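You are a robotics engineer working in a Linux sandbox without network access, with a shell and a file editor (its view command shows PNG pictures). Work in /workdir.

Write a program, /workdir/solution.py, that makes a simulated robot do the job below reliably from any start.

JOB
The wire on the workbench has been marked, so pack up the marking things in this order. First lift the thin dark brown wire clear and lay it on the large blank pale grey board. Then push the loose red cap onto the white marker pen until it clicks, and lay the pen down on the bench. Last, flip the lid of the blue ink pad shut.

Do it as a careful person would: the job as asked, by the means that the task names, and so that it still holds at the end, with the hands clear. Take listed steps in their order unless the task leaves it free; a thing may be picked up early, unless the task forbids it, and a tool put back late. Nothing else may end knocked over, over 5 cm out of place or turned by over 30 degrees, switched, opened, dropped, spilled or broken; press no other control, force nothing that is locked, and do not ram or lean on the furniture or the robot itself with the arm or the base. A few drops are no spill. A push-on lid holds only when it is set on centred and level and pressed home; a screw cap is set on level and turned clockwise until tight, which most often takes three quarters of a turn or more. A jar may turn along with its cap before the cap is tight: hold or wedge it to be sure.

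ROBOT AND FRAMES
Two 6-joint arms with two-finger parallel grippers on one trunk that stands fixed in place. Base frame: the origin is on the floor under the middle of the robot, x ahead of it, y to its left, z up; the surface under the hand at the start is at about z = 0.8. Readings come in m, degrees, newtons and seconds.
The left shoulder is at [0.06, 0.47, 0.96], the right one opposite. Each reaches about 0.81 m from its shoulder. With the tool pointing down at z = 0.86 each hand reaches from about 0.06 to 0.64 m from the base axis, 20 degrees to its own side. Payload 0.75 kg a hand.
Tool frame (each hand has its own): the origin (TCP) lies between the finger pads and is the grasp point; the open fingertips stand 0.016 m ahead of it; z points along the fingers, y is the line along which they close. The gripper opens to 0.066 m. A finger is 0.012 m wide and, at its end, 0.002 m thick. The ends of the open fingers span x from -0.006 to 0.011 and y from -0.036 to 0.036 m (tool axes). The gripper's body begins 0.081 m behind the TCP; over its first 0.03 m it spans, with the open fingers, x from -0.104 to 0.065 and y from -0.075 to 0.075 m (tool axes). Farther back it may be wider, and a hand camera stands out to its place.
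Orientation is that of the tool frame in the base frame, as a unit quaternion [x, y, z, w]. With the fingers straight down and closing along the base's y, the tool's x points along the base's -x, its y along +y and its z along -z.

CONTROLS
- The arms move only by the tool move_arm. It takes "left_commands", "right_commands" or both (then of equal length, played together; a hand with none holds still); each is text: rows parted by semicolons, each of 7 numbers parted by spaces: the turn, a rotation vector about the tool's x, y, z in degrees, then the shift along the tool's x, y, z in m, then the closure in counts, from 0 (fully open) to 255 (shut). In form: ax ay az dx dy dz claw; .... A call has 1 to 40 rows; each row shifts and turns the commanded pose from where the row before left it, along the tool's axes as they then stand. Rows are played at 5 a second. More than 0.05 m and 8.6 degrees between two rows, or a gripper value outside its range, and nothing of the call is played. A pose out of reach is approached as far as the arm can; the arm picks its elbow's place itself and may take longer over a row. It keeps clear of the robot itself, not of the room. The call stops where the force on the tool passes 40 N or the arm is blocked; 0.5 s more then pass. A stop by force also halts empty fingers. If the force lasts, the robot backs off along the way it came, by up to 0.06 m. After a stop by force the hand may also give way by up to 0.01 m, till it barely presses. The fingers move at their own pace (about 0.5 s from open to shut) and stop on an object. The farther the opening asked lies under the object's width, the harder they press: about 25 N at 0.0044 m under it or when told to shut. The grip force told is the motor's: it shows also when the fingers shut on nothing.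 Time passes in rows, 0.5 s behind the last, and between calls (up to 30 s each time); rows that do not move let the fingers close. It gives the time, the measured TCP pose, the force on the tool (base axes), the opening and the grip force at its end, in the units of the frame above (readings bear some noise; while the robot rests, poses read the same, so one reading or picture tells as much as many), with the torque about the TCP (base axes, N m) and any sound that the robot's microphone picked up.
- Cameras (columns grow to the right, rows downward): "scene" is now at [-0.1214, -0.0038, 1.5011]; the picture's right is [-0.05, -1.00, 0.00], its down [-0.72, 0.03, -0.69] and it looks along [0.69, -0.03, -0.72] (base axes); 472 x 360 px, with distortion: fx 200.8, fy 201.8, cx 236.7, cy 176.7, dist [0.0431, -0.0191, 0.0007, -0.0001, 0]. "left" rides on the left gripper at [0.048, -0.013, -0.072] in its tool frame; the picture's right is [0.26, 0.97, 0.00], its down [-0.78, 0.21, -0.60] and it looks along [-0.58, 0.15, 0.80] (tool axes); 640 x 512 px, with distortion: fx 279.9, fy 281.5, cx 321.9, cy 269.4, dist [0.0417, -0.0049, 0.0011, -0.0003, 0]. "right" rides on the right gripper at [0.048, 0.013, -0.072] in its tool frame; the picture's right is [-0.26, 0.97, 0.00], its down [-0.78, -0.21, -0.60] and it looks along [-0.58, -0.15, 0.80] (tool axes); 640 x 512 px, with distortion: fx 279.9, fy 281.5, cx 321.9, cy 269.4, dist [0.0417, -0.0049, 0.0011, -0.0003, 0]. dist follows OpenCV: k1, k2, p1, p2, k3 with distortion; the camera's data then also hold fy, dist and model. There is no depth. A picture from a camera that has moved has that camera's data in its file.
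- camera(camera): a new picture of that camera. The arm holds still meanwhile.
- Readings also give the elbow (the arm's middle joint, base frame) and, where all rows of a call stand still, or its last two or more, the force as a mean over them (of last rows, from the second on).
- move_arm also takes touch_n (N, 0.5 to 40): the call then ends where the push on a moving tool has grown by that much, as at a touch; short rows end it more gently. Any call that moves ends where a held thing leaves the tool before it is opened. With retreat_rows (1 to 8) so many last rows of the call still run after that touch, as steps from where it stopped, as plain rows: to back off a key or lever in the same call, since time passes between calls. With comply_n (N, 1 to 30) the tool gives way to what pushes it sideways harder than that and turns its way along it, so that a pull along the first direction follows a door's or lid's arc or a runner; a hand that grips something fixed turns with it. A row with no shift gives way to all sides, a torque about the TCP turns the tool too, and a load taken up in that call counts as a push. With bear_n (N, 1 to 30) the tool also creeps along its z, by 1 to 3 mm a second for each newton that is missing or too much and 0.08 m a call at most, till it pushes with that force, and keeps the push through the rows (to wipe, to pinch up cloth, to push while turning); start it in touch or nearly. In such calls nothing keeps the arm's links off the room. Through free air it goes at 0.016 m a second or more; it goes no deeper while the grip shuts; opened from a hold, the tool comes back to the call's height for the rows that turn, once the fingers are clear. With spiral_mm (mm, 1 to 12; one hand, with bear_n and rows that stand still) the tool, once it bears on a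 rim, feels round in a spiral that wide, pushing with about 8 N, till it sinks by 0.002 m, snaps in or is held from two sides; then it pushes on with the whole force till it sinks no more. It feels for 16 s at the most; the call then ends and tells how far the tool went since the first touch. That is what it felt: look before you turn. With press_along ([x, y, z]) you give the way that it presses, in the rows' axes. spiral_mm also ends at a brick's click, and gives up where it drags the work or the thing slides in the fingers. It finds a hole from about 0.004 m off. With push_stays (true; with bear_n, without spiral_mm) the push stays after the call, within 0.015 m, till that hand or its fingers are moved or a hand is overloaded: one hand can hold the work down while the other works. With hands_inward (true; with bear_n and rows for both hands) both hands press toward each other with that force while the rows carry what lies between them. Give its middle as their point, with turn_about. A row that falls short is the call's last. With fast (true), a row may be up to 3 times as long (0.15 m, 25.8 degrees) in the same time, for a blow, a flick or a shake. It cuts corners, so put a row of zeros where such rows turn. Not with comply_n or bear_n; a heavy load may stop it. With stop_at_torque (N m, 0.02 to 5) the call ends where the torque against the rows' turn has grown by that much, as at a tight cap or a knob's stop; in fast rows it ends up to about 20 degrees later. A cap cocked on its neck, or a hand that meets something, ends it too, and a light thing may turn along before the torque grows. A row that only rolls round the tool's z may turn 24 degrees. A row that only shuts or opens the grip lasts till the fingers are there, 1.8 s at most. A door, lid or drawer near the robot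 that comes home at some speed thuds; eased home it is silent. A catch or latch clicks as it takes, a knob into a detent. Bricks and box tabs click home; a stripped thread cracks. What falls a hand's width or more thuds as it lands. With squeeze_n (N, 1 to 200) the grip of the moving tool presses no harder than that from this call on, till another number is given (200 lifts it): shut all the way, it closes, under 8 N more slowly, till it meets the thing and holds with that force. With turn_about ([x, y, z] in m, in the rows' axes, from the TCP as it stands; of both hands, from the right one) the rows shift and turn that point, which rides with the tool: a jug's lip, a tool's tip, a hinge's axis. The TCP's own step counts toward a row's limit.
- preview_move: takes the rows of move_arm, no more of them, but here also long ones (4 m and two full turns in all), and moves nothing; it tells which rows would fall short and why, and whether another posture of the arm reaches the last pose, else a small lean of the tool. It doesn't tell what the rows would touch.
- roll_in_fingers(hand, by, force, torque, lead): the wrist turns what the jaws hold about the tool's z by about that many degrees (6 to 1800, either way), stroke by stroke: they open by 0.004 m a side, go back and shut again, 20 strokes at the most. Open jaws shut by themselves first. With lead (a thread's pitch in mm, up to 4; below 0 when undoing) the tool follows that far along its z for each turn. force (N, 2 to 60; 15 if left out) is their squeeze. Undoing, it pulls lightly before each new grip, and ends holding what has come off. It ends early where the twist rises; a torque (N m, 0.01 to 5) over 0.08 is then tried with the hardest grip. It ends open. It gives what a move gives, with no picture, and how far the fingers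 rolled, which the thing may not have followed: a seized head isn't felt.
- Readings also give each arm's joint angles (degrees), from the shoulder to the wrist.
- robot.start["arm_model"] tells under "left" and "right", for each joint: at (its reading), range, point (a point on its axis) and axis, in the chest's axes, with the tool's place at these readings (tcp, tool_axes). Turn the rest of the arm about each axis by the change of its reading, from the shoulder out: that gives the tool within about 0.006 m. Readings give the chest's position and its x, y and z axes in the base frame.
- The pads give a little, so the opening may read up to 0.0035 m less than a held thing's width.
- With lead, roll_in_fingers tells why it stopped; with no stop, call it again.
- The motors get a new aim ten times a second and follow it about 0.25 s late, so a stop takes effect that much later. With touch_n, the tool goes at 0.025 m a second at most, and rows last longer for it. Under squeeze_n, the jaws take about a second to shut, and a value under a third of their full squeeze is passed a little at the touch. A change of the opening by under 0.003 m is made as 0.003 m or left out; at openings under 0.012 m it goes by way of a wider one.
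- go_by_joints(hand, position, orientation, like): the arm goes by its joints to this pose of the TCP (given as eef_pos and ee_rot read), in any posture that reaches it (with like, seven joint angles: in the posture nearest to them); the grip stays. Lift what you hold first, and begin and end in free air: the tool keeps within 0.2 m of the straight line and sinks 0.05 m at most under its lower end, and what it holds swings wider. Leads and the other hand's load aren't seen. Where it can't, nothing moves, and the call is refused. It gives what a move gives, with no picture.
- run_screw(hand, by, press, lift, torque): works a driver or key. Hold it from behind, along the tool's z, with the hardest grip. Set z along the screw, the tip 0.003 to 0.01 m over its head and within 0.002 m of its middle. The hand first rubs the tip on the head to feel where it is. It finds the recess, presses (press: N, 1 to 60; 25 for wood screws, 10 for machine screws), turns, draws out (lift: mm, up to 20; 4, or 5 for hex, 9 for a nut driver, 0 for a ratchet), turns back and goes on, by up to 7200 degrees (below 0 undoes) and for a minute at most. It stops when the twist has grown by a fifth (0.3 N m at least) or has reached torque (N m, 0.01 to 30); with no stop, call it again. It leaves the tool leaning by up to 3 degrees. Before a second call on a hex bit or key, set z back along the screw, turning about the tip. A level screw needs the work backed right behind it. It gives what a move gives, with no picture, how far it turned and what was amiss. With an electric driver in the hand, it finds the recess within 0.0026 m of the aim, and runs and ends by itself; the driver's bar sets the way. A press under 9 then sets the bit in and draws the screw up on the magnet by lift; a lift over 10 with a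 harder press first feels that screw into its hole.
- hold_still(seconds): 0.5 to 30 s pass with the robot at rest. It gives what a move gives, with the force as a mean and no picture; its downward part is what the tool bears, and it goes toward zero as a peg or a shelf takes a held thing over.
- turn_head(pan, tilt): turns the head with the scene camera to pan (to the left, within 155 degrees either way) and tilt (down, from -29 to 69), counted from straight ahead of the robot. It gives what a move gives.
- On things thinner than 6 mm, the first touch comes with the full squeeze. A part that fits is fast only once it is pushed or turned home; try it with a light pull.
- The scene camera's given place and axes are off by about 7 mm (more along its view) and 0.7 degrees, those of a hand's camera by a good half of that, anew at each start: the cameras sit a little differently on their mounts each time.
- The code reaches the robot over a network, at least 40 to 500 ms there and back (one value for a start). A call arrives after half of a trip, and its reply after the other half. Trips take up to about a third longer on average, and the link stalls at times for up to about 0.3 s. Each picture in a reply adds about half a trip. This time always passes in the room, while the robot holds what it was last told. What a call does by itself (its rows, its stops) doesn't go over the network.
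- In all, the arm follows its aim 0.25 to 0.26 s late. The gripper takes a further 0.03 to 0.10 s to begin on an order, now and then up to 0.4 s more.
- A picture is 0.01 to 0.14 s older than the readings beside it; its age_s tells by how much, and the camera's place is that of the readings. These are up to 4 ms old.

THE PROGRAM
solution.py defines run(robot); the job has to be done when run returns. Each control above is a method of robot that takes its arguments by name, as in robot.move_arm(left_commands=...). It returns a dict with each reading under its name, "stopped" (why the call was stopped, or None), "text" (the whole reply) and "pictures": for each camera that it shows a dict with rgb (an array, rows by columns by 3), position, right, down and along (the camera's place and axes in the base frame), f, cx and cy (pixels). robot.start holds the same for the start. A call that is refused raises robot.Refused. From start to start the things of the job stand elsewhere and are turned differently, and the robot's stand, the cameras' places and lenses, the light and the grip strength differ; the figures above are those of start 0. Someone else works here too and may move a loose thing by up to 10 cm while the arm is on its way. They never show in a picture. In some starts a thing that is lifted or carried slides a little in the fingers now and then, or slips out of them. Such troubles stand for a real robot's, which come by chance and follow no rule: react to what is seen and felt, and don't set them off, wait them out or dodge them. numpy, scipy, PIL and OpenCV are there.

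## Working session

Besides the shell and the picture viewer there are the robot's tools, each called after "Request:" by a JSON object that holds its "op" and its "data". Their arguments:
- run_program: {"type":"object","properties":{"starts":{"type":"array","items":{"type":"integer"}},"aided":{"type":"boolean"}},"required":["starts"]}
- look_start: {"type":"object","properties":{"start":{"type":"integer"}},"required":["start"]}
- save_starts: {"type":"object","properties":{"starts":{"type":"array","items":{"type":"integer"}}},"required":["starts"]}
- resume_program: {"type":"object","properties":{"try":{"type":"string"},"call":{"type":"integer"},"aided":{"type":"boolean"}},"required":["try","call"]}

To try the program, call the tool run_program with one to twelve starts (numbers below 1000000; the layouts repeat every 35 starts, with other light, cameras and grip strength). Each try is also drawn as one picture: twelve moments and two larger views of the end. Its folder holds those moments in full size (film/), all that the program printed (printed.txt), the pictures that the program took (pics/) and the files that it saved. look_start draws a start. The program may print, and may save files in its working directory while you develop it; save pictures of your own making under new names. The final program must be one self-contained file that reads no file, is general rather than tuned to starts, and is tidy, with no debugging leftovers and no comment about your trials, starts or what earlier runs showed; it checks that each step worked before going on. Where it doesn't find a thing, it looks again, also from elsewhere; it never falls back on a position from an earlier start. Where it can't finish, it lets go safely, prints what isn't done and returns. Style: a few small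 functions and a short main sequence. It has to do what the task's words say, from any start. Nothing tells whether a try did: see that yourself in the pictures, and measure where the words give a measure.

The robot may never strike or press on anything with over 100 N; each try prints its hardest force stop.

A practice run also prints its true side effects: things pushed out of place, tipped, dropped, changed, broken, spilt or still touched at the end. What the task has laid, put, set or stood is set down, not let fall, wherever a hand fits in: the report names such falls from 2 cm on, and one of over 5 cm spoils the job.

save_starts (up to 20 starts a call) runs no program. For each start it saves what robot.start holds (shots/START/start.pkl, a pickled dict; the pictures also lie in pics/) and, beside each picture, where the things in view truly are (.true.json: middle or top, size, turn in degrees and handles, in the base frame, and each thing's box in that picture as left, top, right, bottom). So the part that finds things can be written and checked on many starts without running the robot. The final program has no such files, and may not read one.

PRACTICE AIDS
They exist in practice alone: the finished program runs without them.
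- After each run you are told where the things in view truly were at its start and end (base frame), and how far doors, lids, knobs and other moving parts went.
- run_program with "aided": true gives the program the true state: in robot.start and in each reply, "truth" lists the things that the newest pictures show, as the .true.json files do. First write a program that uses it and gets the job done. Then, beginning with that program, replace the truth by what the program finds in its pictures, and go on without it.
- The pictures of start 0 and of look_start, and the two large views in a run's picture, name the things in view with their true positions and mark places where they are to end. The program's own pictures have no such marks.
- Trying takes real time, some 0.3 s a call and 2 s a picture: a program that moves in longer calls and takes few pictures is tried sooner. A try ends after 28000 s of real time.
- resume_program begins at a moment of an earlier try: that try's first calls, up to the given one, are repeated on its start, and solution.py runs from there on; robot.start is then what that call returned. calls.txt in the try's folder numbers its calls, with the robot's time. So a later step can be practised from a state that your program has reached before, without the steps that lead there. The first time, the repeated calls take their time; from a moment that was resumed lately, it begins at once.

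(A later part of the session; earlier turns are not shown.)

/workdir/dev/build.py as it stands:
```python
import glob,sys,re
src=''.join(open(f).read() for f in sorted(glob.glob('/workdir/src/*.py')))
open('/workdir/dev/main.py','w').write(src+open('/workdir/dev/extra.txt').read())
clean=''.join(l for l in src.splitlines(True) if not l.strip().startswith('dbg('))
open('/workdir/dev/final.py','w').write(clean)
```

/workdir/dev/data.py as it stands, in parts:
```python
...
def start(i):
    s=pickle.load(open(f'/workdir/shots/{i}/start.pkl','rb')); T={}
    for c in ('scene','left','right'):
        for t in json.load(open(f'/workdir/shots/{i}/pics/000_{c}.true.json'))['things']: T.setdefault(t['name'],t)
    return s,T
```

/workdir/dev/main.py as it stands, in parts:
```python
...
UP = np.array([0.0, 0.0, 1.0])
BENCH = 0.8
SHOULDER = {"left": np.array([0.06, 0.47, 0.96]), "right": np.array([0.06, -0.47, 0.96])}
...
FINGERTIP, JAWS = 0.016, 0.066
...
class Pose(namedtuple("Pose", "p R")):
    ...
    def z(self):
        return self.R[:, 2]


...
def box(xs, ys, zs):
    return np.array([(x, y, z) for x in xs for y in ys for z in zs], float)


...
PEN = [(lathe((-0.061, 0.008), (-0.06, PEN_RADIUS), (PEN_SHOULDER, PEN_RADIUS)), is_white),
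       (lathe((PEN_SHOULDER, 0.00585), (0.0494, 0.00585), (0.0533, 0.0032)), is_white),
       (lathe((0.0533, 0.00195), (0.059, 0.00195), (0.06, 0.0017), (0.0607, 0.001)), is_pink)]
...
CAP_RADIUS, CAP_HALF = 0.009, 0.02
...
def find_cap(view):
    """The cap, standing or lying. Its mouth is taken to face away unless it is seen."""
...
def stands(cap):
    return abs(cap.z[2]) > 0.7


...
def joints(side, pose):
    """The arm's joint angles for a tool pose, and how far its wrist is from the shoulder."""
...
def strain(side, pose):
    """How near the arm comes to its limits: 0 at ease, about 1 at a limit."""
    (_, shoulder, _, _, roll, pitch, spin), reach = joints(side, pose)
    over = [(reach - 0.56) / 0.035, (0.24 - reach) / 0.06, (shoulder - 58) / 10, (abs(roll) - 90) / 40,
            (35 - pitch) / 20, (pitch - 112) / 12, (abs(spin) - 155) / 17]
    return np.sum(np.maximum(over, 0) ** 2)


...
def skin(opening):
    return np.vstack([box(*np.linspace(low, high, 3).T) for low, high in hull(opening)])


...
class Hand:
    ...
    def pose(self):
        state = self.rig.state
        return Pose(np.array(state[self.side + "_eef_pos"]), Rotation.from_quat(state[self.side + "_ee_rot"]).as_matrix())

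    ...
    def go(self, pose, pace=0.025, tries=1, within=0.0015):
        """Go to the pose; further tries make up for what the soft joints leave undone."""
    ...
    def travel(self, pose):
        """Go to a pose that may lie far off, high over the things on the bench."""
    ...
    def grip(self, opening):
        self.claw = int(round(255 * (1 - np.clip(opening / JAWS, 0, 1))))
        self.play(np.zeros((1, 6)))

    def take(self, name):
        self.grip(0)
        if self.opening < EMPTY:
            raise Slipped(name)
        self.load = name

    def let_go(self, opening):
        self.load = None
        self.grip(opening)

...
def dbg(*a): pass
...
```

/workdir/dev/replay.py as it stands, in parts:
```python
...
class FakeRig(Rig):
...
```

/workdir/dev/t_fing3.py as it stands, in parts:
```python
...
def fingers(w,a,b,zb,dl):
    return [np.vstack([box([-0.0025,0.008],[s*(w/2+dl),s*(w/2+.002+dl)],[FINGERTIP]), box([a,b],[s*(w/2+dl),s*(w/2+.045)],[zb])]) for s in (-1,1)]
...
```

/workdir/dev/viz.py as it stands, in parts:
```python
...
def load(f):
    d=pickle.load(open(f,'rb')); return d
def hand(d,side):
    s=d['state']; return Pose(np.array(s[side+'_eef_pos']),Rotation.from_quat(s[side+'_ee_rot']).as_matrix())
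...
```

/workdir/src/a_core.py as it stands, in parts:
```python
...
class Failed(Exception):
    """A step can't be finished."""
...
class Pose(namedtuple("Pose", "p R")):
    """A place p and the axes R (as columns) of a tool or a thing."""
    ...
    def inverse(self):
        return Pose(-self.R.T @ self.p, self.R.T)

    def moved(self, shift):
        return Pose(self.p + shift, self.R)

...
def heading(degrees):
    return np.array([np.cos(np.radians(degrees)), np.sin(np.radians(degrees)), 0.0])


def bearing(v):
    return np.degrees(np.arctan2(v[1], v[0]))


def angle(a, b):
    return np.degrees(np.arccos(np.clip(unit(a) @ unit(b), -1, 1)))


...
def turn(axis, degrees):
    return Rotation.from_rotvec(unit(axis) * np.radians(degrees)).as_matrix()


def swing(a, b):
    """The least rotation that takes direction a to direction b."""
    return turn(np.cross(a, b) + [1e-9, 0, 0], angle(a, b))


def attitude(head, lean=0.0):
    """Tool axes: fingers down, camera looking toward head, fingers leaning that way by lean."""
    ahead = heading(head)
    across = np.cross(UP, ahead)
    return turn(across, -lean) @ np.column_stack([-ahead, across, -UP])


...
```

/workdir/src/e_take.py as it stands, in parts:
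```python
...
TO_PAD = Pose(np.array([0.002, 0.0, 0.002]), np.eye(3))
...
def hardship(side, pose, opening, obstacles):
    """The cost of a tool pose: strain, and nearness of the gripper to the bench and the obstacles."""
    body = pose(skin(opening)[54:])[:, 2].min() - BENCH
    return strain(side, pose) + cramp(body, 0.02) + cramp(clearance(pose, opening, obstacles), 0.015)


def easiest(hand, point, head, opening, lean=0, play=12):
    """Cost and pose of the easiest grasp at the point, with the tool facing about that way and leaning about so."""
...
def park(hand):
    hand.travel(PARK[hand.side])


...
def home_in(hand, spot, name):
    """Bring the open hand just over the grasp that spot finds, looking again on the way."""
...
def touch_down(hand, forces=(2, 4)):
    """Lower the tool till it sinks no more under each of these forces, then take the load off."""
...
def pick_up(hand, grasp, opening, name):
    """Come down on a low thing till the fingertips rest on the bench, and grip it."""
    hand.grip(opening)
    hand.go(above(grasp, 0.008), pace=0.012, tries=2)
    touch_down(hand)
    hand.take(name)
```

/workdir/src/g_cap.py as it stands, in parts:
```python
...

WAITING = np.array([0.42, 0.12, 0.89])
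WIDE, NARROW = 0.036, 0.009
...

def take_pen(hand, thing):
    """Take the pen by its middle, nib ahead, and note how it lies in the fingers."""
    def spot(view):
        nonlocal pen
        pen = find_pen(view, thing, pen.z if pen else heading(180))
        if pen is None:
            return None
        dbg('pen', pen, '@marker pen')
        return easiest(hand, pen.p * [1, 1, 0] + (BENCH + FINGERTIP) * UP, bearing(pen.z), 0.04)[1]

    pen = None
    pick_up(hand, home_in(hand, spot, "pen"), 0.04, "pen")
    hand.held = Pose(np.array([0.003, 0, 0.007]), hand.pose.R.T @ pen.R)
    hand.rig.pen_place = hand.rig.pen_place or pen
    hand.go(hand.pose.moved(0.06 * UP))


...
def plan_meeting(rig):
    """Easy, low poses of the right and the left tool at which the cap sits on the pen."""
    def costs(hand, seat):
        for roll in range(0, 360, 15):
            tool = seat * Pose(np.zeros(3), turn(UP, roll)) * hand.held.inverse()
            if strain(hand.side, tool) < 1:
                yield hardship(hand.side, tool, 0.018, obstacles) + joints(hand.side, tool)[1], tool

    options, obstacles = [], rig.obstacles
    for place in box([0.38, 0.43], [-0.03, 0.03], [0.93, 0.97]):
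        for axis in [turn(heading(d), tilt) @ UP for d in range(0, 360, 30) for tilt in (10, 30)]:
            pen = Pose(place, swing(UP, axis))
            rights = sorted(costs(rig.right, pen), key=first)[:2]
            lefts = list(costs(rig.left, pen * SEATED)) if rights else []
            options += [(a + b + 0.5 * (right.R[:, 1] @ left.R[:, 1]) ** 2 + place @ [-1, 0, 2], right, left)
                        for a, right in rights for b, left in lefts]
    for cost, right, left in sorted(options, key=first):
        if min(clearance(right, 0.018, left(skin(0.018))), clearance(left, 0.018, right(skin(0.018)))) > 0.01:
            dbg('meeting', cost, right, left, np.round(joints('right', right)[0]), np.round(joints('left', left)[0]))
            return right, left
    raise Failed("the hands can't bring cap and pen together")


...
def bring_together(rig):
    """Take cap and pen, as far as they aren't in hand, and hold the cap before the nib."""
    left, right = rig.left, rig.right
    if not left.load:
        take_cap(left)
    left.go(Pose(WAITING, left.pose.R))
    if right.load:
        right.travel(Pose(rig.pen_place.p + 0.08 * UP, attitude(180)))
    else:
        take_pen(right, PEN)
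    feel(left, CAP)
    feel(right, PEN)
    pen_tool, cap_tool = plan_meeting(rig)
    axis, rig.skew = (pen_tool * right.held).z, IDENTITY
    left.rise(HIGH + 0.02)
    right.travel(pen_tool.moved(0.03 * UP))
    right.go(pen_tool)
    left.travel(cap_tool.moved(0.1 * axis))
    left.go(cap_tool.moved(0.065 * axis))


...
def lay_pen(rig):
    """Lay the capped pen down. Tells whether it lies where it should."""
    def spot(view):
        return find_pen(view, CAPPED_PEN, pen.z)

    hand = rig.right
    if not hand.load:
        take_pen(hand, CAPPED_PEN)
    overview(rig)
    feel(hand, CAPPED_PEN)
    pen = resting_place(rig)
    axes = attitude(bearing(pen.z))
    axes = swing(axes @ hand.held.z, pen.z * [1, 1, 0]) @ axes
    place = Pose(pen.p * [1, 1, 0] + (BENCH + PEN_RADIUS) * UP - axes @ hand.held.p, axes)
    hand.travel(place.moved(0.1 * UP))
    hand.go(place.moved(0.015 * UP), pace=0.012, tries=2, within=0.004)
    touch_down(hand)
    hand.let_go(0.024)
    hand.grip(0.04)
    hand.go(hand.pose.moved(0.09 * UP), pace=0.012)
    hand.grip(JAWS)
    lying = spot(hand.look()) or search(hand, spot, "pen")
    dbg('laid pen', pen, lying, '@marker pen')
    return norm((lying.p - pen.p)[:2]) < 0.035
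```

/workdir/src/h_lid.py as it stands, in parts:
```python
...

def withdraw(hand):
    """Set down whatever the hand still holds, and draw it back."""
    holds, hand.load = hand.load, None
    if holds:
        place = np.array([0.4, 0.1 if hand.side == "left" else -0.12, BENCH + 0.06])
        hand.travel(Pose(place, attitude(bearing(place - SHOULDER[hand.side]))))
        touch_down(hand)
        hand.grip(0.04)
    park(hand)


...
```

View /workdir/runs/023_start105/film.png

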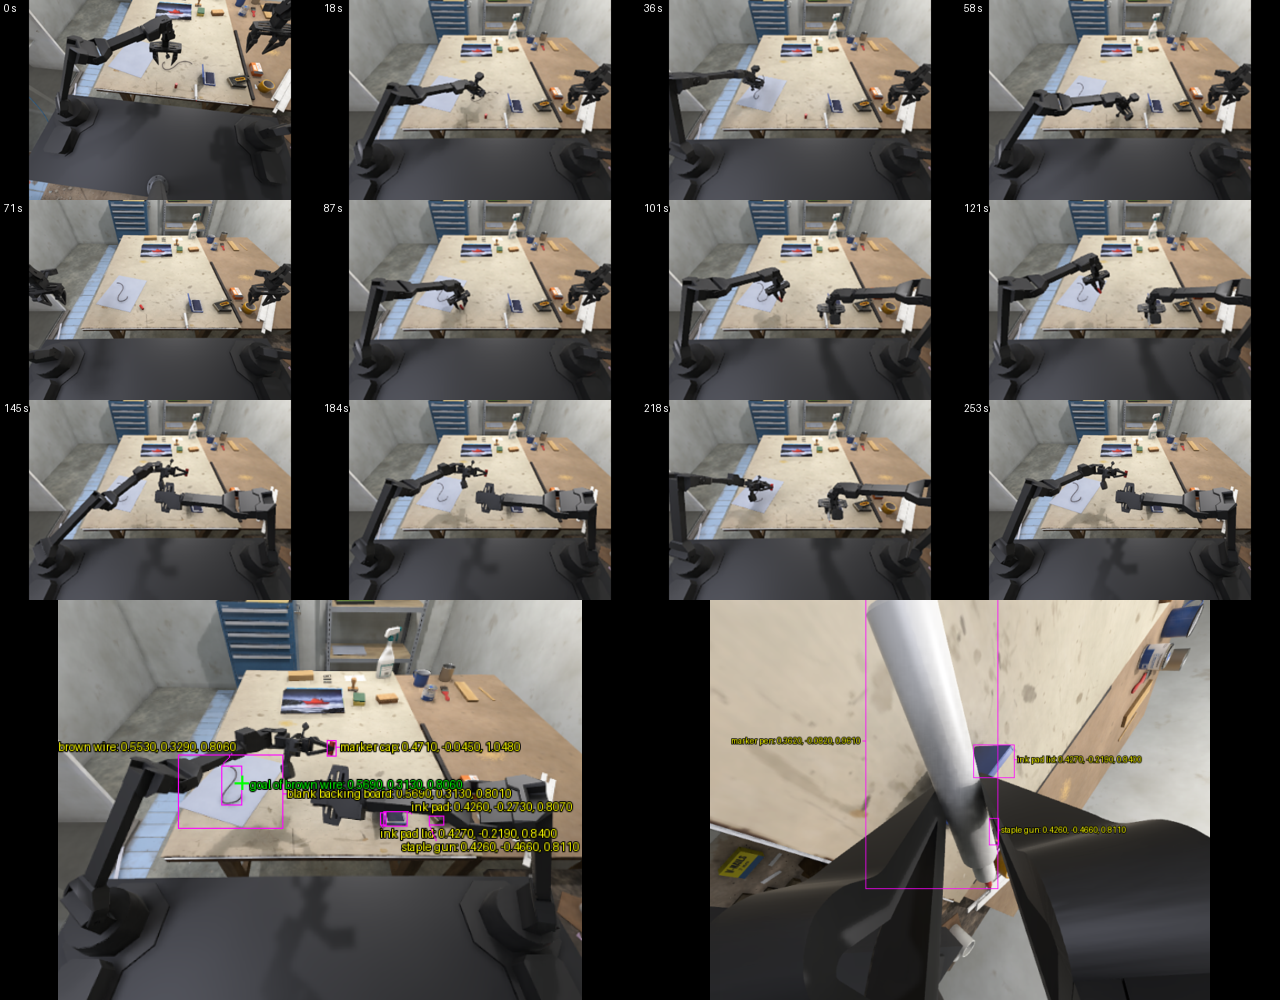

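```bash
cd /workdir; grep -v -E 'steer|\* (slide|expect|fitted|find_pad)' runs/023_start105/log.txt | cut -c1-200 | sed -n 70,135p | sed 's/attempt.//; s/cap_pen.//'; cat runs/023_start105/printed.txt | head
```

```text
#49 t129.2 bring_together/travel/go  L [0.4496 0.0715 1.0249] F[-7.  3.  1.] o0.0164 g33 
      >> left hand out of reach, approached as far as the arm can: row 7 (row 7: the arm is stretched; short by 0.007 m and 4.0 degrees)
#50 t131.8 bring_together/travel/go  L [0.5031 0.0018 1.0388] F[ 29. -14.  -3.] o0.0164 g33 
#51 t132.6 bring_together/go  L [0.4831 0.0083 1.0329] F[ 24. -12.  -4.] o0.0164 g33 
#52 PIC 10 left line_up/sight/look
#53 PIC 11 right line_up/sight/look
    * sight 0.7273 [-107.3   23.6   10.7] gap -180.0 tilt 77.4 
#54 t137.4 line_up  L [ 0.4188 -0.1444  1.0817] F[-8.  9.  3.] o0.0164 g33 
      >> left hand out of reach, approached as far as the arm can: row 15 (row 15: the arm is stretched; short by 0.01 m and 0.0 degrees)
#55 PIC 12 left line_up/sight/look
#56 PIC 13 right line_up/sight/look
    * sight 0.8898 [-127.5   13.4   13.9] gap -3.4 tilt 78.0 
#57 t139.4 line_up  L [ 0.4181 -0.1469  1.079 ] F[-5.  6.  3.] o0.0164 g33 
      >> left hand out of reach, approached as far as the arm can: row 1 (row 1: the arm is stretched; short by 0.008 m and 0.0 degrees)
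#58 PIC 14 left line_up/sight/look
#59 PIC 15 right line_up/sight/look
    * sight 0.9032 [-128.1   14.    13.2] gap -2.0 tilt 78.4 
#60 t141.3 line_up  L [ 0.4158 -0.1476  1.0827] F[-3.  4.  4.] o0.0164 g33 
      >> left hand out of reach, approached as far as the arm can: row 1 (row 1: the arm is stretched; short by 0.007 m and 0.0 degrees)
#61 PIC 16 left line_up/sight/look
#62 PIC 17 right line_up/sight/look
    * sight 0.8983 [-129.3   12.1   13.2] gap -0.5 tilt 78.6 
#63 t143.2 line_up  L [ 0.4139 -0.1499  1.0824] F[-2.  4.  4.] o0.0164 g33 
      >> left hand out of reach, approached as far as the arm can: row 1 (row 1: the arm is stretched; short by 0.01 m and 0.0 degrees)
#64 PIC 18 left line_up/sight/look
#65 PIC 19 right line_up/sight/look
    * sight 0.9107 [-127.6   11.5   12.7] gap 2.2 tilt 78.7 
#66 t145.1 line_up  L [ 0.4133 -0.1519  1.0809] F[1. 1. 1.] o0.0164 g33 
      >> left hand out of reach, approached as far as the arm can: row 1 (row 1: the arm is stretched; short by 0.009 m and 0.0 degrees)
#67 PIC 20 left line_up/sight/look
#68 PIC 21 right line_up/sight/look
    * sight 0.9151 [-125.3   13.    12.1] gap 4.3 tilt 78.8 
#69 t147.0 line_up  L [ 0.4128 -0.1558  1.0683] F[ 3. -1. -2.] o0.0164 g33 
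      >> left hand out of reach, approached as far as the arm can: row 1 (row 1: the arm is stretched; short by 0.007 m and 0.0 degrees)
#70 PIC 22 left line_up/sight/look
#71 PIC 23 right line_up/sight/look
    * sight 0.9048 [-114.9   18.2    9.7] gap 4.9 tilt 78.8 
#72 t148.8 line_up  L [ 0.4118 -0.1585  1.0624] F[-0.  2. -4.] o0.0164 g33 
      >> left hand out of reach, approached as far as the arm can: row 1 (row 1: the arm is stretched; short by 0.008 m and 0.0 degrees)
#73 PIC 24 left line_up/sight/look
#74 PIC 25 right line_up/sight/look
    * sight 0.9505 [-110.5   19.3    8.5] gap 6.4 tilt 78.9 
#75 t150.9 line_up  L [ 0.4074 -0.1588  1.0789] F[-2.  3.  4.] o0.0164 g33 
      >> left hand out of reach, approached as far as the arm can: row 1 (row 1: the arm is stretched; short by 0.007 m and 0.0 degrees)
#76 PIC 26 left line_up/sight/look
#77 PIC 27 right line_up/sight/look
    * sight 0.9444 [-122.2   10.4   11. ] gap 11.9 tilt 79.3 
#78 t152.7 line_up  L [ 0.4054 -0.1598  1.0833] F[-2.  3.  5.] o0.0164 g32 
      >> left hand out of reach, approached as far as the arm can: row 1 (row 1: the arm is stretched; short by 0.009 m and 0.0 degrees)
#79 PIC 28 left line_up/sight/look
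#80 PIC 29 right line_up/sight/look
    * sight 0.8690 [-124.5    8.2   11.9] gap 14.3 tilt 79.2 
#81 t154.6 line_up  L [ 0.4028 -0.1622  1.0832] F[-2.  3.  5.] o0.0164 g33 
      >> left hand out of reach, approached as far as the arm can: row 1 (row 1: the arm is stretched; short by 0.007 m and 0.0 degrees)
#82 PIC 30 left line_up/sight/look
#83 PIC 31 right line_up/sight/look
    * sight 0.8961 [-121.2    7.1   11.8] gap 18.0 tilt 78.9 
#84 t156.7 line_up  L [ 0.4018 -0.1661  1.077 ] F[ 0. -0. -0.] o0.0164 g33 
      >> left hand out of reach, approached as far as the arm can: row 1 (row 1: the arm is stretched; short by 0.006 m and 0.0 degrees)
#85 PIC 32 left line_up/sight/look
#86 PIC 33 right line_up/sight/look
    * sight 0.8143 [-117.    11.2   11.2] gap 20.3 tilt 78.4 
#87 t158.6 line_up  L [ 0.402  -0.1687  1.0622] F[ 5. -3. -5.] o0.0164 g33 
      >> left hand out of reach, approached as far as the arm can: row 1 (row 1: the arm is stretched; short by 0.005 m and 0.0 degrees)
#88 t159.4 go  L [ 0.3996 -0.1715  1.0607] F[ 1.  2. -4.] o0.0164 g33 
      >> left hand out of reach, approached as far as the arm can: row 1 (row 1: the arm is stretched; short by 0.005 m and 0.0 degrees)
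Traceback (most recent call last):
  File "solution.py", line 7, in run
    for step,_ in main.STEPS[1:3]: main.attempt(step,rig)
                                   ~~~~~~~~~~~~^^^^^^^^^^
  File "/workdir/dev/main.py", line 1279, in attempt
    raise Failed("it didn't work in five tries")
```

```bash
cd /workdir; grep -E 'feel (left|right)|STOP|heard|REFUSED|meeting|take_pen/pick' runs/023_start105/log.txt | cut -c1-210 | sed -n 8,40p; python3 - <<'E'
import pickle
d=pickle.load(open(__import__('glob').glob('/workdir/shots/*/start.pkl')[0],'rb'))
for k,v in d['arm_model'].items(): print(k,[j['range'] for j in v['joints']] if isinstance(v,dict) and 'joints' in v else v)
E
grep -h -B3 -A3 -i 'slip\|left the' runs/016*/log.txt | cut -c1-200 | head -20
```

```text
   REFUSED go_by_joints attempt/cap_pen/bring_together/travel it found no way there; nothing moved
    * feel left 0.8313 [p[0.0031 0.0004 0.0091] z[0.996 0.021 0.087]] [p[0.0031 0.0004 0.0089] z[0.997 0.018 0.069]]
    * feel right 1.2142 [p[ 0.0021 -0.0005  0.0066] z[-1.     0.003  0.003]] [p[ 0.0022 -0.0005  0.0062] z[-1.     0.013 -0.006]]
    * meeting 2.5767 [p[0.4254 0.028  0.9343] z[ 0.882  0.303 -0.36 ]] [p[0.4547 0.0256 0.9742] z[-0.284 -0.957 -0.055]] [ 67.  36.   0.  87. -93.  44. 139.] [29. 45.  0. 74. 93. 77. 91.]
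   REFUSED go_by_joints attempt/cap_pen/bring_together/travel it found no way there; nothing moved
    * feel left 0.8430 [p[0.0031 0.0004 0.0089] z[0.997 0.018 0.069]] [p[0.003  0.0004 0.0089] z[0.998 0.015 0.066]]
    * feel right 1.2203 [p[ 0.0022 -0.0005  0.0062] z[-1.     0.013 -0.006]] [p[ 0.0025 -0.0005  0.0062] z[-1.     0.01  -0.004]]
    * meeting 2.5755 [p[0.4255 0.028  0.9345] z[ 0.883  0.301 -0.36 ]] [p[0.4548 0.0255 0.9743] z[-0.286 -0.957 -0.057]] [ 67.  36.   0.  87. -93.  44. 138.] [29. 45.  0. 74. 93. 77. 91.]
   REFUSED go_by_joints attempt/cap_pen/bring_together/travel it found no way there; nothing moved
    * feel left 0.8363 [p[0.003  0.0004 0.0089] z[0.998 0.015 0.066]] [p[0.0028 0.0004 0.0089] z[0.998 0.014 0.068]]
    * feel right 1.2133 [p[ 0.0025 -0.0005  0.0062] z[-1.     0.01  -0.004]] [p[ 0.0026 -0.0005  0.0062] z[-1.     0.007 -0.002]]
    * meeting 2.5747 [p[0.4255 0.0279 0.9347] z[ 0.884  0.3   -0.358]] [p[0.4548 0.0255 0.9744] z[-0.284 -0.957 -0.056]] [ 67.  36.   0.  87. -93.  44. 138.] [29. 45.  0. 74. 93. 77. 91.]
   REFUSED go_by_joints attempt/cap_pen/bring_together/travel it found no way there; nothing moved
    * feel left 0.8407 [p[0.0028 0.0004 0.0089] z[0.998 0.014 0.068]] [p[0.0027 0.0004 0.0089] z[0.998 0.012 0.067]]
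    * feel right 1.2164 [p[ 0.0026 -0.0005  0.0062] z[-1.     0.007 -0.002]] [p[ 0.0028 -0.0005  0.0062] z[-1.     0.006 -0.   ]]
    * meeting 2.5779 [p[0.4256 0.0279 0.9348] z[ 0.885  0.299 -0.357]] [p[0.455  0.0255 0.9746] z[-0.289 -0.956 -0.054]] [ 67.  36.   0.  87. -93.  44. 138.] [29. 45.  0. 73. 93. 78. 91.]
   REFUSED go_by_joints attempt/cap_pen/bring_together/travel it found no way there; nothing moved
left {'at': [62.31, 30.51, 0.0, 43.92, 0.05, 106.42, 62.24], 'range': [[-175.0, 175.0], [-104.0, 70.0], [0.0, 0.0], [2.0, 178.0], [-175.0, 175.0], [-105.0, 126.0], [-175.0, 175.0]], 'point': [[0.06, 0.47, -0.0481], [0.06, 0.47, 0.0], [0.06, 0.47, 0.0], [0.1546, 0.2897, 0.2282], [0.2441, 0.1191, 0.2819], [0.2889, 0.0338, 0.3088], [0.2881, 0.0351, 0.204]], 'axis': [[0.0, 0.0, -1.0], [0.8855, 0.4647, 0.0], [0.0, 0.0, 0.0], [0.8855, 0.4647, 0.0], [-0.4476, 0.853, -0.2684], [0.8856, 0.4644, -0.0009], [0.0077, -0.0127, 0.9999]], 'slides': [False, False, False, False, False, False, False], 'tcp': [0.2874, 0.0364, 0.109], 'tool_axes': [[-1.0, 0.0007, 0.0069], [0.0008, 0.9999, 0.0127], [-0.0069, 0.0127, -0.9999]]}
right {'at': [37.03, -8.17, 0.0, 90.59, -0.06, 97.99, 36.97], 'range': [[-175.0, 175.0], [-104.0, 70.0], [0.0, 0.0], [2.0, 178.0], [-175.0, 175.0], [-105.0, 126.0], [-175.0, 175.0]], 'point': [[0.06, -0.47, -0.048], [0.06, -0.47, 0.0], [0.06, -0.47, 0.0], [0.073, -0.4602, 0.3054], [0.2313, -0.3408, 0.3318], [0.3104, -0.2811, 0.345], [0.3099, -0.2816, 0.2403]], 'axis': [[0.0, 0.0, 1.0], [-0.6022, 0.7983, 0.0], [0.0, 0.0, 0.0], [-0.6022, 0.7983, 0.0], [0.7914, 0.5969, 0.132], [-0.6021, 0.7984, -0.001], [-0.005, -0.005, -1.0]], 'slides': [False, False, False, False, False, False, False], 'tcp': [0.3095, -0.2821, 0.1453], 'tool_axes': [[-1.0, -0.0001, 0.0042], [-0.0001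, 1.0, -0.005], [-0.0042, -0.005, -1.0]]}
#21 t28.7 take_wire/touch_down/press  L [ 0.4995 -0.0171  0.8185] F[-8.  9.  8.] o0.0347 g0 
#22 t29.8 take_wire/touch_down/go  L [ 0.4995 -0.0171  0.8185] F[-2.  2.  7.] o0.0347 g0 
#23 t31.0 take_wire/take/grip  L [ 0.5015 -0.0156  0.819 ] F[-0.  1.  5.] o0.0035 g33 
#24 t33.8 attempt/move_wire/take_wire  L [ 0.496  -0.0125  0.853 ] F[ 4. -6.  1.] o0.0000 g26 STOP stopped in row 8 (left hand): the held thing left the tool; the commanded pose is now the measured on
      >> stopped in row 8 (left hand): the held thing left the tool; the commanded pose is now the measured one
#25 t35.7 travel/rise/go  L [0.4724 0.0134 0.9459] F[ 17. -18.  -1.] o0.0000 g26 
#26 t37.9 overview/park/travel  L [0.2831 0.4993 1.0157] F[12. -1.  2.] o0.0000 g26 
#27 PIC 7 scene attempt/move_wire/search/overview
```

```bash
cd /workdir; grep -h '\* meeting' runs/02[12]*/log.txt | sed 's/  */ /g' | cut -c11-220; grep -c REFUSED runs/02[12]*/log.txt | tr '\n' ' '; grep -h REFUSED runs/01[67]*/log.txt | sort | uniq -c
```

```text
 2.3727 [p[ 0.4289 -0.0362 0.9348] z[ 0.05 0.902 -0.429]] [p[ 0.4196 -0.0065 0.9778] z[ 0.515 -0.413 -0.751]] [ 35. 28. 0. 97. 88. 45. -132.] [ 57. 25. 0. 80. -20. 37. 73.]
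 2.3750 [p[ 0.4287 -0.0358 0.9358] z[ 0.045 0.902 -0.429]] [p[ 0.4153 -0.0069 0.9779] z[ 0.532 -0.393 -0.75 ]] [ 35. 28. 0. 97. 88. 45. -130.] [ 58. 25. 0. 80. -23. 38. 73.]
 2.3761 [p[ 0.429 -0.0359 0.9346] z[ 0.048 0.901 -0.431]] [p[ 0.4177 -0.004 0.9841] z[ 0.519 -0.398 -0.756]] [ 35. 28. 0. 97. 88. 45. -132.] [ 57. 24. 0. 80. -21. 39. 71.]
 2.3588 [p[ 0.3787 -0.0354 0.9362] z[ 0.051 0.886 -0.46 ]] [p[ 0.3648 -0.0068 0.9761] z[ 0.564 -0.4 -0.722]] [ 40. 22. 0. 107. 92. 40. -134.] [ 64. 20. 0. 90. -35. 36. 92.]
 2.3764 [p[ 0.4285 -0.034 0.9346] z[ 0.064 0.899 -0.433]] [p[ 0.4162 -0.0066 0.9788] z[ 0.505 -0.396 -0.767]] [ 36. 28. 0. 97. 89. 44. -132.] [ 57. 25. 0. 79. -20. 39. 69.]
 2.3867 [p[0.3799 0.0244 0.9347] z[-0.053 0.894 -0.444]] [p[0.3674 0.0557 0.9815] z[ 0.471 -0.367 -0.803]] [ 44. 31. 0. 92. 85. 43. -124.] [ 58. 12. 0. 98. -20. 37. 85.]
 2.3815 [p[ 0.4286 -0.0362 0.9347] z[ 0.15 0.866 -0.477]] [p[ 0.427 -0.0021 0.9769] z[ 0.263 -0.564 -0.783]] [ 38. 26. 0. 100. 89. 37. -117.] [49. 26. 0. 77. 16. 40. 28.]
 2.3645 [p[0.3789 0.0235 0.935 ] z[ 0.054 0.9 -0.432]] [p[0.3643 0.0562 0.9847] z[ 0.605 -0.363 -0.709]] [ 45. 28. 0. 97. 94. 36. -132.] [ 62. 10. 0. 103. -41. 33. 95.]
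 2.3673 [p[ 0.4274 -0.0336 0.9381] z[ 0.169 0.872 -0.46 ]] [p[ 0.4173 -0.0045 0.9837] z[ 0.533 -0.378 -0.757]] [ 38. 25. 0. 101. 92. 36. -133.] [ 58. 25. 0. 79. -23. 40. 73.]
 2.3905 [p[0.4275 0.0257 0.9365] z[ 0.165 0.89 -0.424]] [p[0.418 0.0528 0.978 ] z[ 0.465 -0.409 -0.785]] [ 44. 32. 0. 91. 94. 32. -131.] [ 52. 17. 0. 92. -11. 34. 58.]
 2.3646 [p[ 0.3786 -0.034 0.9368] z[ 0.051 0.887 -0.458]] [p[ 0.3667 -0.0051 0.9814] z[ 0.544 -0.396 -0.739]] [ 40. 22. 0. 107. 92. 40. -135.] [ 63. 20. 0. 88. -31. 37. 87.]
 2.3689 [p[ 0.379 -0.0357 0.9348] z[ 0.066 0.884 -0.463]] [p[ 0.364 -0.0076 0.9752] z[ 0.508 -0.396 -0.765]] [ 40. 22. 0. 107. 93. 39. -135.] [ 63. 21. 0. 87. -26. 38. 80.]
runs/021_start45/log.txt:0 runs/021_start51/log.txt:0 runs/021_start76/log.txt:1 runs/021_start77/log.txt:0 runs/022_start105/log.txt:0 runs/022_start106/log.txt:0 runs/022_start108/log.txt:0 runs/022_start110/log.txt:0 runs/022_start113/log.txt:0 runs/022_start114/log.txt:0 runs/022_start116/log.txt:0 runs/022_start117/log.txt:0 
```

```bash
cd /workdir; python3 - <<'E'
p='src/g_cap.py'; s=open(p).read()
a=s.index('WAITING ='); b=s.index('def take_pen')
s=s[:a]+'''WAITING = {"left": Pose(np.array([0.42, 0.12, 0.89]), attitude(-45, 15)),
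           "right": Pose(np.array([0.33, -0.28, 0.96]), attitude(180))}
CLEARING = np.array([0.37, -0.03, BENCH])
WIDE, NARROW = 0.036, 0.009


def rolled(pose):
    """The pose at all its turns round its own z."""
    return [pose * Pose(np.zeros(3), turn(UP, degrees)) for degrees in range(0, 360, 15)]


def set_up_cap(hand, cap, grasp):
    """Stand the lying cap on its mouth. If the arm can't take it slantwise enough for that, lay it more handily."""
    pick_up(hand, grasp, 0.04, "cap")
    held = hand.pose.inverse() * Pose(grasp(TO_PAD.p) * [1, 1, 0] + (BENCH + CAP_RADIUS) * UP - 0.013 * cap.z, cap.R)
    standing = Pose(CLEARING + CAP_HALF * UP, np.eye(3))
    lying = Pose(CLEARING + CAP_RADIUS * UP, swing(UP, heading(bearing(SHOULDER[hand.side] - CLEARING))))
    options = []
    for rest, detour in (standing, 0), (lying, 2):
        for tool in (pose * held.inverse() for pose in rolled(rest)):
            options.append((detour + hardship(hand.side, tool, 0.04, hand.rig.obstacles) + 20 * tool.R[2, 1] ** 2, tool))
    dbg('set_up', held, *min(options, key=first), np.round(joints(hand.side, min(options, key=first)[1])[0]))
    put_down(hand, min(options, key=first)[1])


def take_cap(hand):
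    """Take the standing cap near its closed end and note how it lies in the fingers."""
    def spot(view):
        nonlocal cap
        cap = find_cap(view)
        if cap is None:
            return None
        if stands(cap):
            return easiest(hand, cap(0.006 * UP), bearing(cap.p - SHOULDER[hand.side]), 0.04, lean=15, play=200)[1]
        return easiest(hand, cap(0.013 * UP) * [1, 1, 0] + (BENCH + FINGERTIP) * UP, bearing(-cap.z), 0.04, lean=60)[1]

    cap = None
    for _ in range(5):
        grasp = home_in(hand, spot, "cap")
        if stands(cap):
            hand.go(grasp, pace=0.012, tries=4, within=0.001)
            hand.take("cap")
            hand.held = hand.pose.inverse() * cap
            hand.go(hand.pose.moved(0.06 * UP))
            return
        set_up_cap(hand, cap, grasp)
    raise Failed("the cap doesn't stay standing")


'''+s[b:]
s=s.replace('''        for roll in range(0, 360, 15):
            tool = seat * Pose(np.zeros(3), turn(UP, roll)) * hand.held.inverse()
            if strain''','''        for tool in (pose * hand.held.inverse() for pose in rolled(seat)):
            if strain''')
s=s.replace("for d in range(0, 360, 30) for tilt in (10, 30)]","for d in range(120, 241, 30) for tilt in (10, 30)]")
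s=s.replace('''    if not left.load:
        take_cap(left)
    left.go(Pose(WAITING, left.pose.R))
    if right.load:
        right.travel(Pose(rig.pen_place.p + 0.08 * UP, attitude(180)))
    else:
        take_pen(right, PEN)
''','''    for hand in left, right:
        if hand.load:
            hand.travel(WAITING[hand.side])
    if not left.load:
        take_cap(left)
        left.go(Pose(WAITING["left"].p, left.pose.R))
    if not right.load:
        take_pen(right, PEN)
''')
s=s.replace('''    hand.travel(place.moved(0.1 * UP))
    hand.go(place.moved(0.015 * UP), pace=0.012, tries=2, within=0.004)
    touch_down(hand)
    hand.let_go(0.024)
    hand.grip(0.04)
    hand.go(hand.pose.moved(0.09 * UP), pace=0.012)
    hand.grip(JAWS)
''','''    put_down(hand, place)
''')
open(p,'w').write(s)
p='src/e_take.py'; s=open(p).read()
s+='''

def put_down(hand, place):
    """Carry what the hand holds to where the tool is to stand, set it on the bench and draw back."""
    hand.travel(place.moved(0.1 * UP))
    hand.go(place.moved(0.015 * UP), pace=0.012, tries=2, within=0.004)
    touch_down(hand)
    hand.let_go(0.024)
    hand.grip(0.04)
    hand.go(hand.pose.moved(0.09 * UP), pace=0.012)
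    hand.grip(JAWS)
'''
open(p,'w').write(s)
p='src/h_lid.py'; s=open(p).read()
a=s.index('def withdraw'); b=s.index('def run')
s=s[:a]+'''def withdraw(hand):
    """Set down whatever the hand still holds, and draw it back."""
    if hand.load:
        place = CLEARING + [0, 0.2 * SHOULDER[hand.side][1], FINGERTIP + CAP_HALF]
        put_down(hand, Pose(place, attitude(bearing(place - SHOULDER[hand.side]))))
    park(hand)


'''+s[b:]
open(p,'w').write(s)
E
python3 dev/build.py; cd dev; cat > t_lying.py <<'E'
from replay import *
rig=FakeRig(); hand=rig.left
for place in (.33,-.05),(.42,.11),(.5,-.1):
  for d in range(0,360,30):
    cap=Pose(np.array([*place,.809]),swing(UP,-heading(d)))
    c,grasp=easiest(hand, cap(0.013 * UP) * [1, 1, 0] + (BENCH + FINGERTIP) * UP, bearing(-cap.z), 0.04, lean=60)
    held=grasp.inverse()*cap
    standing = Pose(CLEARING + CAP_HALF * UP, np.eye(3))
    lying = Pose(CLEARING + CAP_RADIUS * UP, swing(UP, heading(bearing(SHOULDER[hand.side] - CLEARING))))
    out=[]
    for rest in standing,lying:
        o=min(((hardship(hand.side, t, 0.04, rig.obstacles) + 20 * t.R[2, 1] ** 2, t) for t in (p*held.inverse() for p in rolled(rest))),key=first)
        out+=['%.2f'%o[0],np.round(joints('left',o[1])[0])[4:],'%.0f'%(1000*(o[1](skin(.04)[54:])[:,2].min()-BENCH))]
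    print(place,d,'cost %.2f strain %.2f lean %.0f'%(c,strain('left',grasp),angle(grasp.z,-UP)),held.z.round(2),np.round(joints('left',grasp)[0])[4:],'|',*out)
E
python3 t_lying.py
```

```text
(0.33, -0.05) 0 cost 0.09 strain 0.00 lean 45 [ 0.71  0.   -0.71] [-52.  62. 104.] | 0.14 [51. 62. 79.] 12 2.53 [ 91.  13. -85.] 11
(0.33, -0.05) 30 cost 1.95 strain 0.29 lean 45 [ 0.68 -0.26 -0.68] [-46.  79. 105.] | 2.08 [53. 63. 56.] 3 1.29 [ 77.  12. -91.] 22
(0.33, -0.05) 60 cost 2.17 strain 0.21 lean 10 [0.98 0.   0.17] [  9.  72. 118.] | 34.42 [116.  84.  32.] -96 4.91 [ -2. 105.   0.] 51
(0.33, -0.05) 90 cost 2.00 strain 0.04 lean 10 [ 0.98 -0.    0.17] [  5.  66. 150.] | 34.42 [116.  84.  32.] -96 4.91 [ -2. 105.   0.] 51
(0.33, -0.05) 120 cost 3.65 strain 0.12 lean 10 [0.95 0.26 0.17] [  -4.   65. -160.] | 39.27 [119.  83.  45.] -102 4.79 [  1. 105.  15.] 51
(0.33, -0.05) 150 cost 2.02 strain 0.06 lean 10 [0.98 0.   0.17] [  -6.   67. -144.] | 34.42 [116.  84.  32.] -96 4.91 [ -2. 105.   0.] 51
(0.33, -0.05) 180 cost 2.22 strain 0.26 lean 10 [ 0.98 -0.    0.17] [  -9.   74. -113.] | 34.42 [116.  84.  32.] -96 4.91 [ -2. 105.   0.] 51
(0.33, -0.05) 210 cost 1.44 strain 0.95 lean 25 [ 0.91  0.   -0.42] [  25.   85. -100.] | 6.38 [74. 69. 61.] -31 0.02 [-3. 34.  3.] 40
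(0.33, -0.05) 240 cost 0.09 strain 0.00 lean 45 [ 0.71  0.   -0.71] [  54.   56. -103.] | 0.14 [51. 62. 79.] 12 2.53 [ 91.  13. -85.] 11
(0.33, -0.05) 270 cost 0.27 strain 0.18 lean 45 [ 0.71  0.   -0.71] [ 71.  26. -96.] | 0.14 [51. 62. 79.] 12 2.53 [ 91.  13. -85.] 11
(0.33, -0.05) 300 cost 0.50 strain 0.01 lean 25 [ 0.91  0.   -0.42] [-2. 33.  5.] | 6.38 [74. 69. 61.] -31 0.02 [-3. 34.  3.] 40
(0.33, -0.05) 330 cost 0.12 strain 0.03 lean 45 [ 0.71 -0.   -0.71] [-67.  31.  97.] | 0.14 [51. 62. 79.] 12 2.53 [ 91.  13. -85.] 11
(0.42, 0.11) 0 cost 0.09 strain 0.00 lean 45 [ 0.71  0.   -0.71] [-70.  41. 116.] | 0.14 [51. 62. 79.] 12 2.53 [ 91.  13. -85.] 11
(0.42, 0.11) 30 cost 0.09 strain 0.00 lean 45 [ 0.71  0.   -0.71] [-50.  67. 119.] | 0.14 [51. 62. 79.] 12 2.53 [ 91.  13. -85.] 11
(0.42, 0.11) 60 cost 0.16 strain 0.07 lean 45 [ 0.71  0.   -0.71] [-38.  95. 126.] | 0.14 [51. 62. 79.] 12 2.53 [ 91.  13. -85.] 11
(0.42, 0.11) 90 cost 0.73 strain 0.09 lean 20 [ 0.94 -0.   -0.34] [-13.  91. 142.] | 9.08 [-81.  68. -55.] -40 0.02 [-3. 42.  2.] 44
(0.42, 0.11) 120 cost 1.45 strain 0.64 lean 15 [ 0.97  0.   -0.26] [ -3.  91. 167.] | 12.06 [-86.  71. -52.] -49 0.02 [-2. 51.  2.] 47
(0.42, 0.11) 150 cost 1.45 strain 0.64 lean 15 [ 0.97  0.   -0.26] [   3.   91. -167.] | 12.06 [-86.  71. -52.] -49 0.02 [-2. 51.  2.] 47
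(0.42, 0.11) 180 cost 0.73 strain 0.09 lean 20 [ 0.94 -0.   -0.34] [  13.   91. -142.] | 9.08 [-81.  68. -55.] -40 0.02 [-3. 42.  2.] 44
(0.42, 0.11) 210 cost 0.16 strain 0.07 lean 45 [ 0.71  0.   -0.71] [  38.   95. -126.] | 0.14 [57. 46. 83.] 12 2.53 [ 91.  13. -85.] 11
(0.42, 0.11) 240 cost 0.09 strain 0.00 lean 45 [ 0.71  0.   -0.71] [  50.   67. -119.] | 0.14 [57. 46. 83.] 12 2.53 [ 91.  13. -85.] 11
(0.42, 0.11) 270 cost 0.09 strain 0.00 lean 45 [ 0.71  0.   -0.71] [  70.   41. -116.] | 0.14 [51. 62. 79.] 12 2.53 [ 91.  13. -85.] 11
(0.42, 0.11) 300 cost 0.65 strain 0.01 lean 20 [ 0.94 -0.   -0.34] [ 11.  33. -26.] | 9.08 [78. 71. 57.] -40 0.02 [-3. 42.  2.] 44
(0.42, 0.11) 330 cost 0.65 strain 0.01 lean 20 [ 0.94 -0.   -0.34] [-11.  33.  26.] | 9.08 [78. 71. 57.] -40 0.02 [-3. 42.  2.] 44
(0.5, -0.1) 0 cost 4.77 strain 3.06 lean 50 [ 0.62 -0.26 -0.74] [-46.  52.  68.] | 1.44 [48. 60. 60.] 14 1.42 [ 110.   15. -125.] 13
(0.5, -0.1) 30 cost 17.52 strain 15.86 lean 45 [ 0.68 -0.26 -0.68] [-45.  83.  83.] | 2.08 [53. 63. 56.] 3 1.29 [ 77.  12. -91.] 22
(0.5, -0.1) 60 cost 16.78 strain 11.60 lean 35 [0.79 0.26 0.55] [ 31.  75. 116.] | 69.92 [140. 101.  42.] -140 18.62 [  7. 126.  16.] 18
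(0.5, -0.1) 90 cost 12.01 strain 6.83 lean 35 [0.79 0.26 0.55] [ 17.  61. 150.] | 69.92 [140. 101.  42.] -140 18.62 [  7. 126.  16.] 18
(0.5, -0.1) 120 cost 10.52 strain 6.90 lean 35 [ 0.82 -0.    0.57] [  6.  57. 169.] | 65.20 [145. 102.  20.] -135 19.63 [ -2. 127.   0.] 17
(0.5, -0.1) 150 cost 10.61 strain 7.00 lean 35 [0.82 0.   0.57] [ -17.   61. -150.] | 65.20 [145. 102.  20.] -135 19.63 [ -2. 127.   0.] 17
(0.5, -0.1) 180 cost 13.69 strain 8.51 lean 35 [ 0.79 -0.26  0.55] [ -25.   67. -132.] | 69.84 [-143.  101.  -39.] -140 18.82 [-10. 126. -15.] 16
(0.5, -0.1) 210 cost 21.25 strain 16.07 lean 35 [ 0.79 -0.26  0.55] [ -34.   83. -103.] | 69.84 [-143.  101.  -39.] -140 18.82 [-10. 126. -15.] 16
(0.5, -0.1) 240 cost 11.25 strain 9.54 lean 50 [ 0.62  0.26 -0.74] [ 47.  70. -74.] | 1.44 [ 52.  48. 109.] 14 1.13 [-108.   18.  121.] 11
(0.5, -0.1) 270 cost 1.95 strain 0.24 lean 50 [ 0.62  0.26 -0.74] [ 46.  32. -61.] | 1.44 [ 47.  63. 103.] 14 1.13 [-108.   18.  121.] 11
(0.5, -0.1) 300 cost 0.36 strain 0.27 lean 45 [ 0.71 -0.   -0.71] [ 16.  26. -22.] | 0.14 [51. 62. 79.] 12 2.53 [ 91.  13. -85.] 11
(0.5, -0.1) 330 cost 0.32 strain 0.18 lean 50 [ 0.64 -0.   -0.77] [-46.  31.  61.] | 0.00 [49. 47. 91.] 24 3.53 [ 126.   15. -120.] 4
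```

```bash
cd /workdir; python3 - <<'E'
p='src/g_cap.py'; s=open(p).read()
a=s.index('def set_up_cap'); b=s.index('def take_cap')
s=s[:a]+'''def plan_setting_up(hand, held):
    """The tool's pose that stands the cap on its mouth or, if it can't, lays it so that it can be taken slantwise."""
    options = []
    for place in CLEARING + box([0], [0, 0.05, 0.1], [0]):
        inward = bearing(SHOULDER[hand.side] - place)
        rests = [(2, Pose(place + CAP_RADIUS * UP, swing(UP, heading(inward + d)))) for d in (-55, 55)]
        for detour, rest in [(0, Pose(place + CAP_HALF * UP, np.eye(3)))] + rests:
            for tool in (pose * held.inverse() for pose in rolled(rest)):
                cost = hardship(hand.side, tool, 0.04, hand.rig.obstacles) + 20 * tool.R[2, 1] ** 2
                options.append((cost + detour + 5 * place[1], tool))
    dbg('set_up', held, *min(options, key=first), np.round(joints(hand.side, min(options, key=first)[1])[0]))
    return min(options, key=first)[1]


'''+s[b:]
s=s.replace('''        set_up_cap(hand, cap, grasp)
''','''        pick_up(hand, grasp, 0.04, "cap")
        middle = hand.pose(TO_PAD.p) * [1, 1, 0] + (BENCH + CAP_RADIUS) * UP - 0.013 * cap.z
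        put_down(hand, plan_setting_up(hand, hand.pose.inverse() * Pose(middle, cap.R)))
''').replace("CLEARING = np.array([0.37, -0.03, BENCH])","CLEARING = np.array([0.36, -0.03, BENCH])")
open(p,'w').write(s)
E
python3 dev/build.py; cd dev; cat > t_lying.py <<'E'
from replay import *
rig=FakeRig(); hand=rig.left
for place in (.33,-.05),(.42,.11),(.42,-.07):
  for d in range(0,360,30):
    cap=Pose(np.array([*place,.809]),swing(UP,-heading(d))); out=[]
    for k in range(4):
        c,grasp=easiest(hand, cap(0.013 * UP) * [1, 1, 0] + (BENCH + FINGERTIP) * UP, bearing(-cap.z), 0.04, lean=60)
        held=grasp.inverse()*cap; t=plan_setting_up(hand,held); cap=t*held
        out.append('strain %.1f lean %.0f -> y%.2f strain %.1f |'%(strain('left',grasp),angle(grasp.z,-UP),cap.p[1],strain('left',t)))
        if stands(cap): break
    print(place,d,*out)
E
python3 t_lying.py
```

```text
(0.33, -0.05) 0 strain 0.0 lean 45 -> y-0.03 strain 0.0 |
(0.33, -0.05) 30 strain 0.3 lean 45 -> y-0.03 strain 0.0 |
(0.33, -0.05) 60 strain 0.2 lean 10 -> y0.02 strain 0.0 | strain 0.0 lean 45 -> y-0.03 strain 0.0 |
(0.33, -0.05) 90 strain 0.0 lean 10 -> y0.02 strain 0.0 | strain 0.0 lean 45 -> y-0.03 strain 0.0 |
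(0.33, -0.05) 120 strain 0.1 lean 10 -> y0.02 strain 0.0 | strain 0.0 lean 45 -> y-0.03 strain 0.0 |
(0.33, -0.05) 150 strain 0.1 lean 10 -> y0.02 strain 0.0 | strain 0.0 lean 45 -> y-0.03 strain 0.0 |
(0.33, -0.05) 180 strain 0.3 lean 10 -> y0.02 strain 0.0 | strain 0.0 lean 45 -> y-0.03 strain 0.0 |
(0.33, -0.05) 210 strain 1.0 lean 25 -> y-0.03 strain 0.0 | strain 0.0 lean 45 -> y-0.03 strain 0.0 |
(0.33, -0.05) 240 strain 0.0 lean 45 -> y-0.03 strain 0.0 |
(0.33, -0.05) 270 strain 0.2 lean 45 -> y-0.03 strain 0.0 |
(0.33, -0.05) 300 strain 0.0 lean 25 -> y-0.03 strain 0.0 | strain 0.0 lean 45 -> y-0.03 strain 0.0 |
(0.33, -0.05) 330 strain 0.0 lean 45 -> y-0.03 strain 0.0 |
(0.42, 0.11) 0 strain 0.0 lean 45 -> y-0.03 strain 0.0 |
(0.42, 0.11) 30 strain 0.0 lean 45 -> y-0.03 strain 0.0 |
(0.42, 0.11) 60 strain 0.1 lean 45 -> y-0.03 strain 0.0 |
(0.42, 0.11) 90 strain 0.1 lean 20 -> y-0.03 strain 0.0 | strain 0.0 lean 45 -> y-0.03 strain 0.0 |
(0.42, 0.11) 120 strain 0.6 lean 15 -> y-0.03 strain 0.0 | strain 0.0 lean 45 -> y-0.03 strain 0.0 |
(0.42, 0.11) 150 strain 0.6 lean 15 -> y-0.03 strain 0.0 | strain 0.0 lean 45 -> y-0.03 strain 0.0 |
(0.42, 0.11) 180 strain 0.1 lean 20 -> y-0.03 strain 0.0 | strain 0.0 lean 45 -> y-0.03 strain 0.0 |
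(0.42, 0.11) 210 strain 0.1 lean 45 -> y-0.03 strain 0.0 |
(0.42, 0.11) 240 strain 0.0 lean 45 -> y-0.03 strain 0.0 |
(0.42, 0.11) 270 strain 0.0 lean 45 -> y-0.03 strain 0.0 |
(0.42, 0.11) 300 strain 0.0 lean 20 -> y-0.03 strain 0.0 | strain 0.0 lean 45 -> y-0.03 strain 0.0 |
(0.42, 0.11) 330 strain 0.0 lean 20 -> y-0.03 strain 0.0 | strain 0.0 lean 45 -> y-0.03 strain 0.0 |
(0.42, -0.07) 0 strain 0.3 lean 50 -> y-0.03 strain 0.0 |
(0.42, -0.07) 30 strain 6.8 lean 35 -> y-0.03 strain 0.0 | strain 0.0 lean 45 -> y-0.03 strain 0.0 |
(0.42, -0.07) 60 strain 0.5 lean 35 -> y0.07 strain 0.0 | strain 0.0 lean 45 -> y-0.03 strain 0.0 |
(0.42, -0.07) 90 strain 0.2 lean 30 -> y0.07 strain 0.0 | strain 0.0 lean 45 -> y-0.03 strain 0.0 |
(0.42, -0.07) 120 strain 1.6 lean 25 -> y0.07 strain 0.0 | strain 0.0 lean 45 -> y-0.03 strain 0.0 |
(0.42, -0.07) 150 strain 0.1 lean 30 -> y0.07 strain 0.0 | strain 0.0 lean 45 -> y-0.03 strain 0.0 |
(0.42, -0.07) 180 strain 0.5 lean 30 -> y0.07 strain 0.0 | strain 0.0 lean 45 -> y-0.03 strain 0.0 |
(0.42, -0.07) 210 strain 8.5 lean 30 -> y-0.03 strain 0.0 | strain 0.0 lean 45 -> y-0.03 strain 0.0 |
(0.42, -0.07) 240 strain 0.0 lean 45 -> y-0.03 strain 0.0 |
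(0.42, -0.07) 270 strain 0.0 lean 45 -> y-0.03 strain 0.0 |
(0.42, -0.07) 300 strain 0.0 lean 30 -> y-0.03 strain 0.0 | strain 0.0 lean 45 -> y-0.03 strain 0.0 |
(0.42, -0.07) 330 strain 0.0 lean 40 -> y-0.03 strain 0.0 |
```

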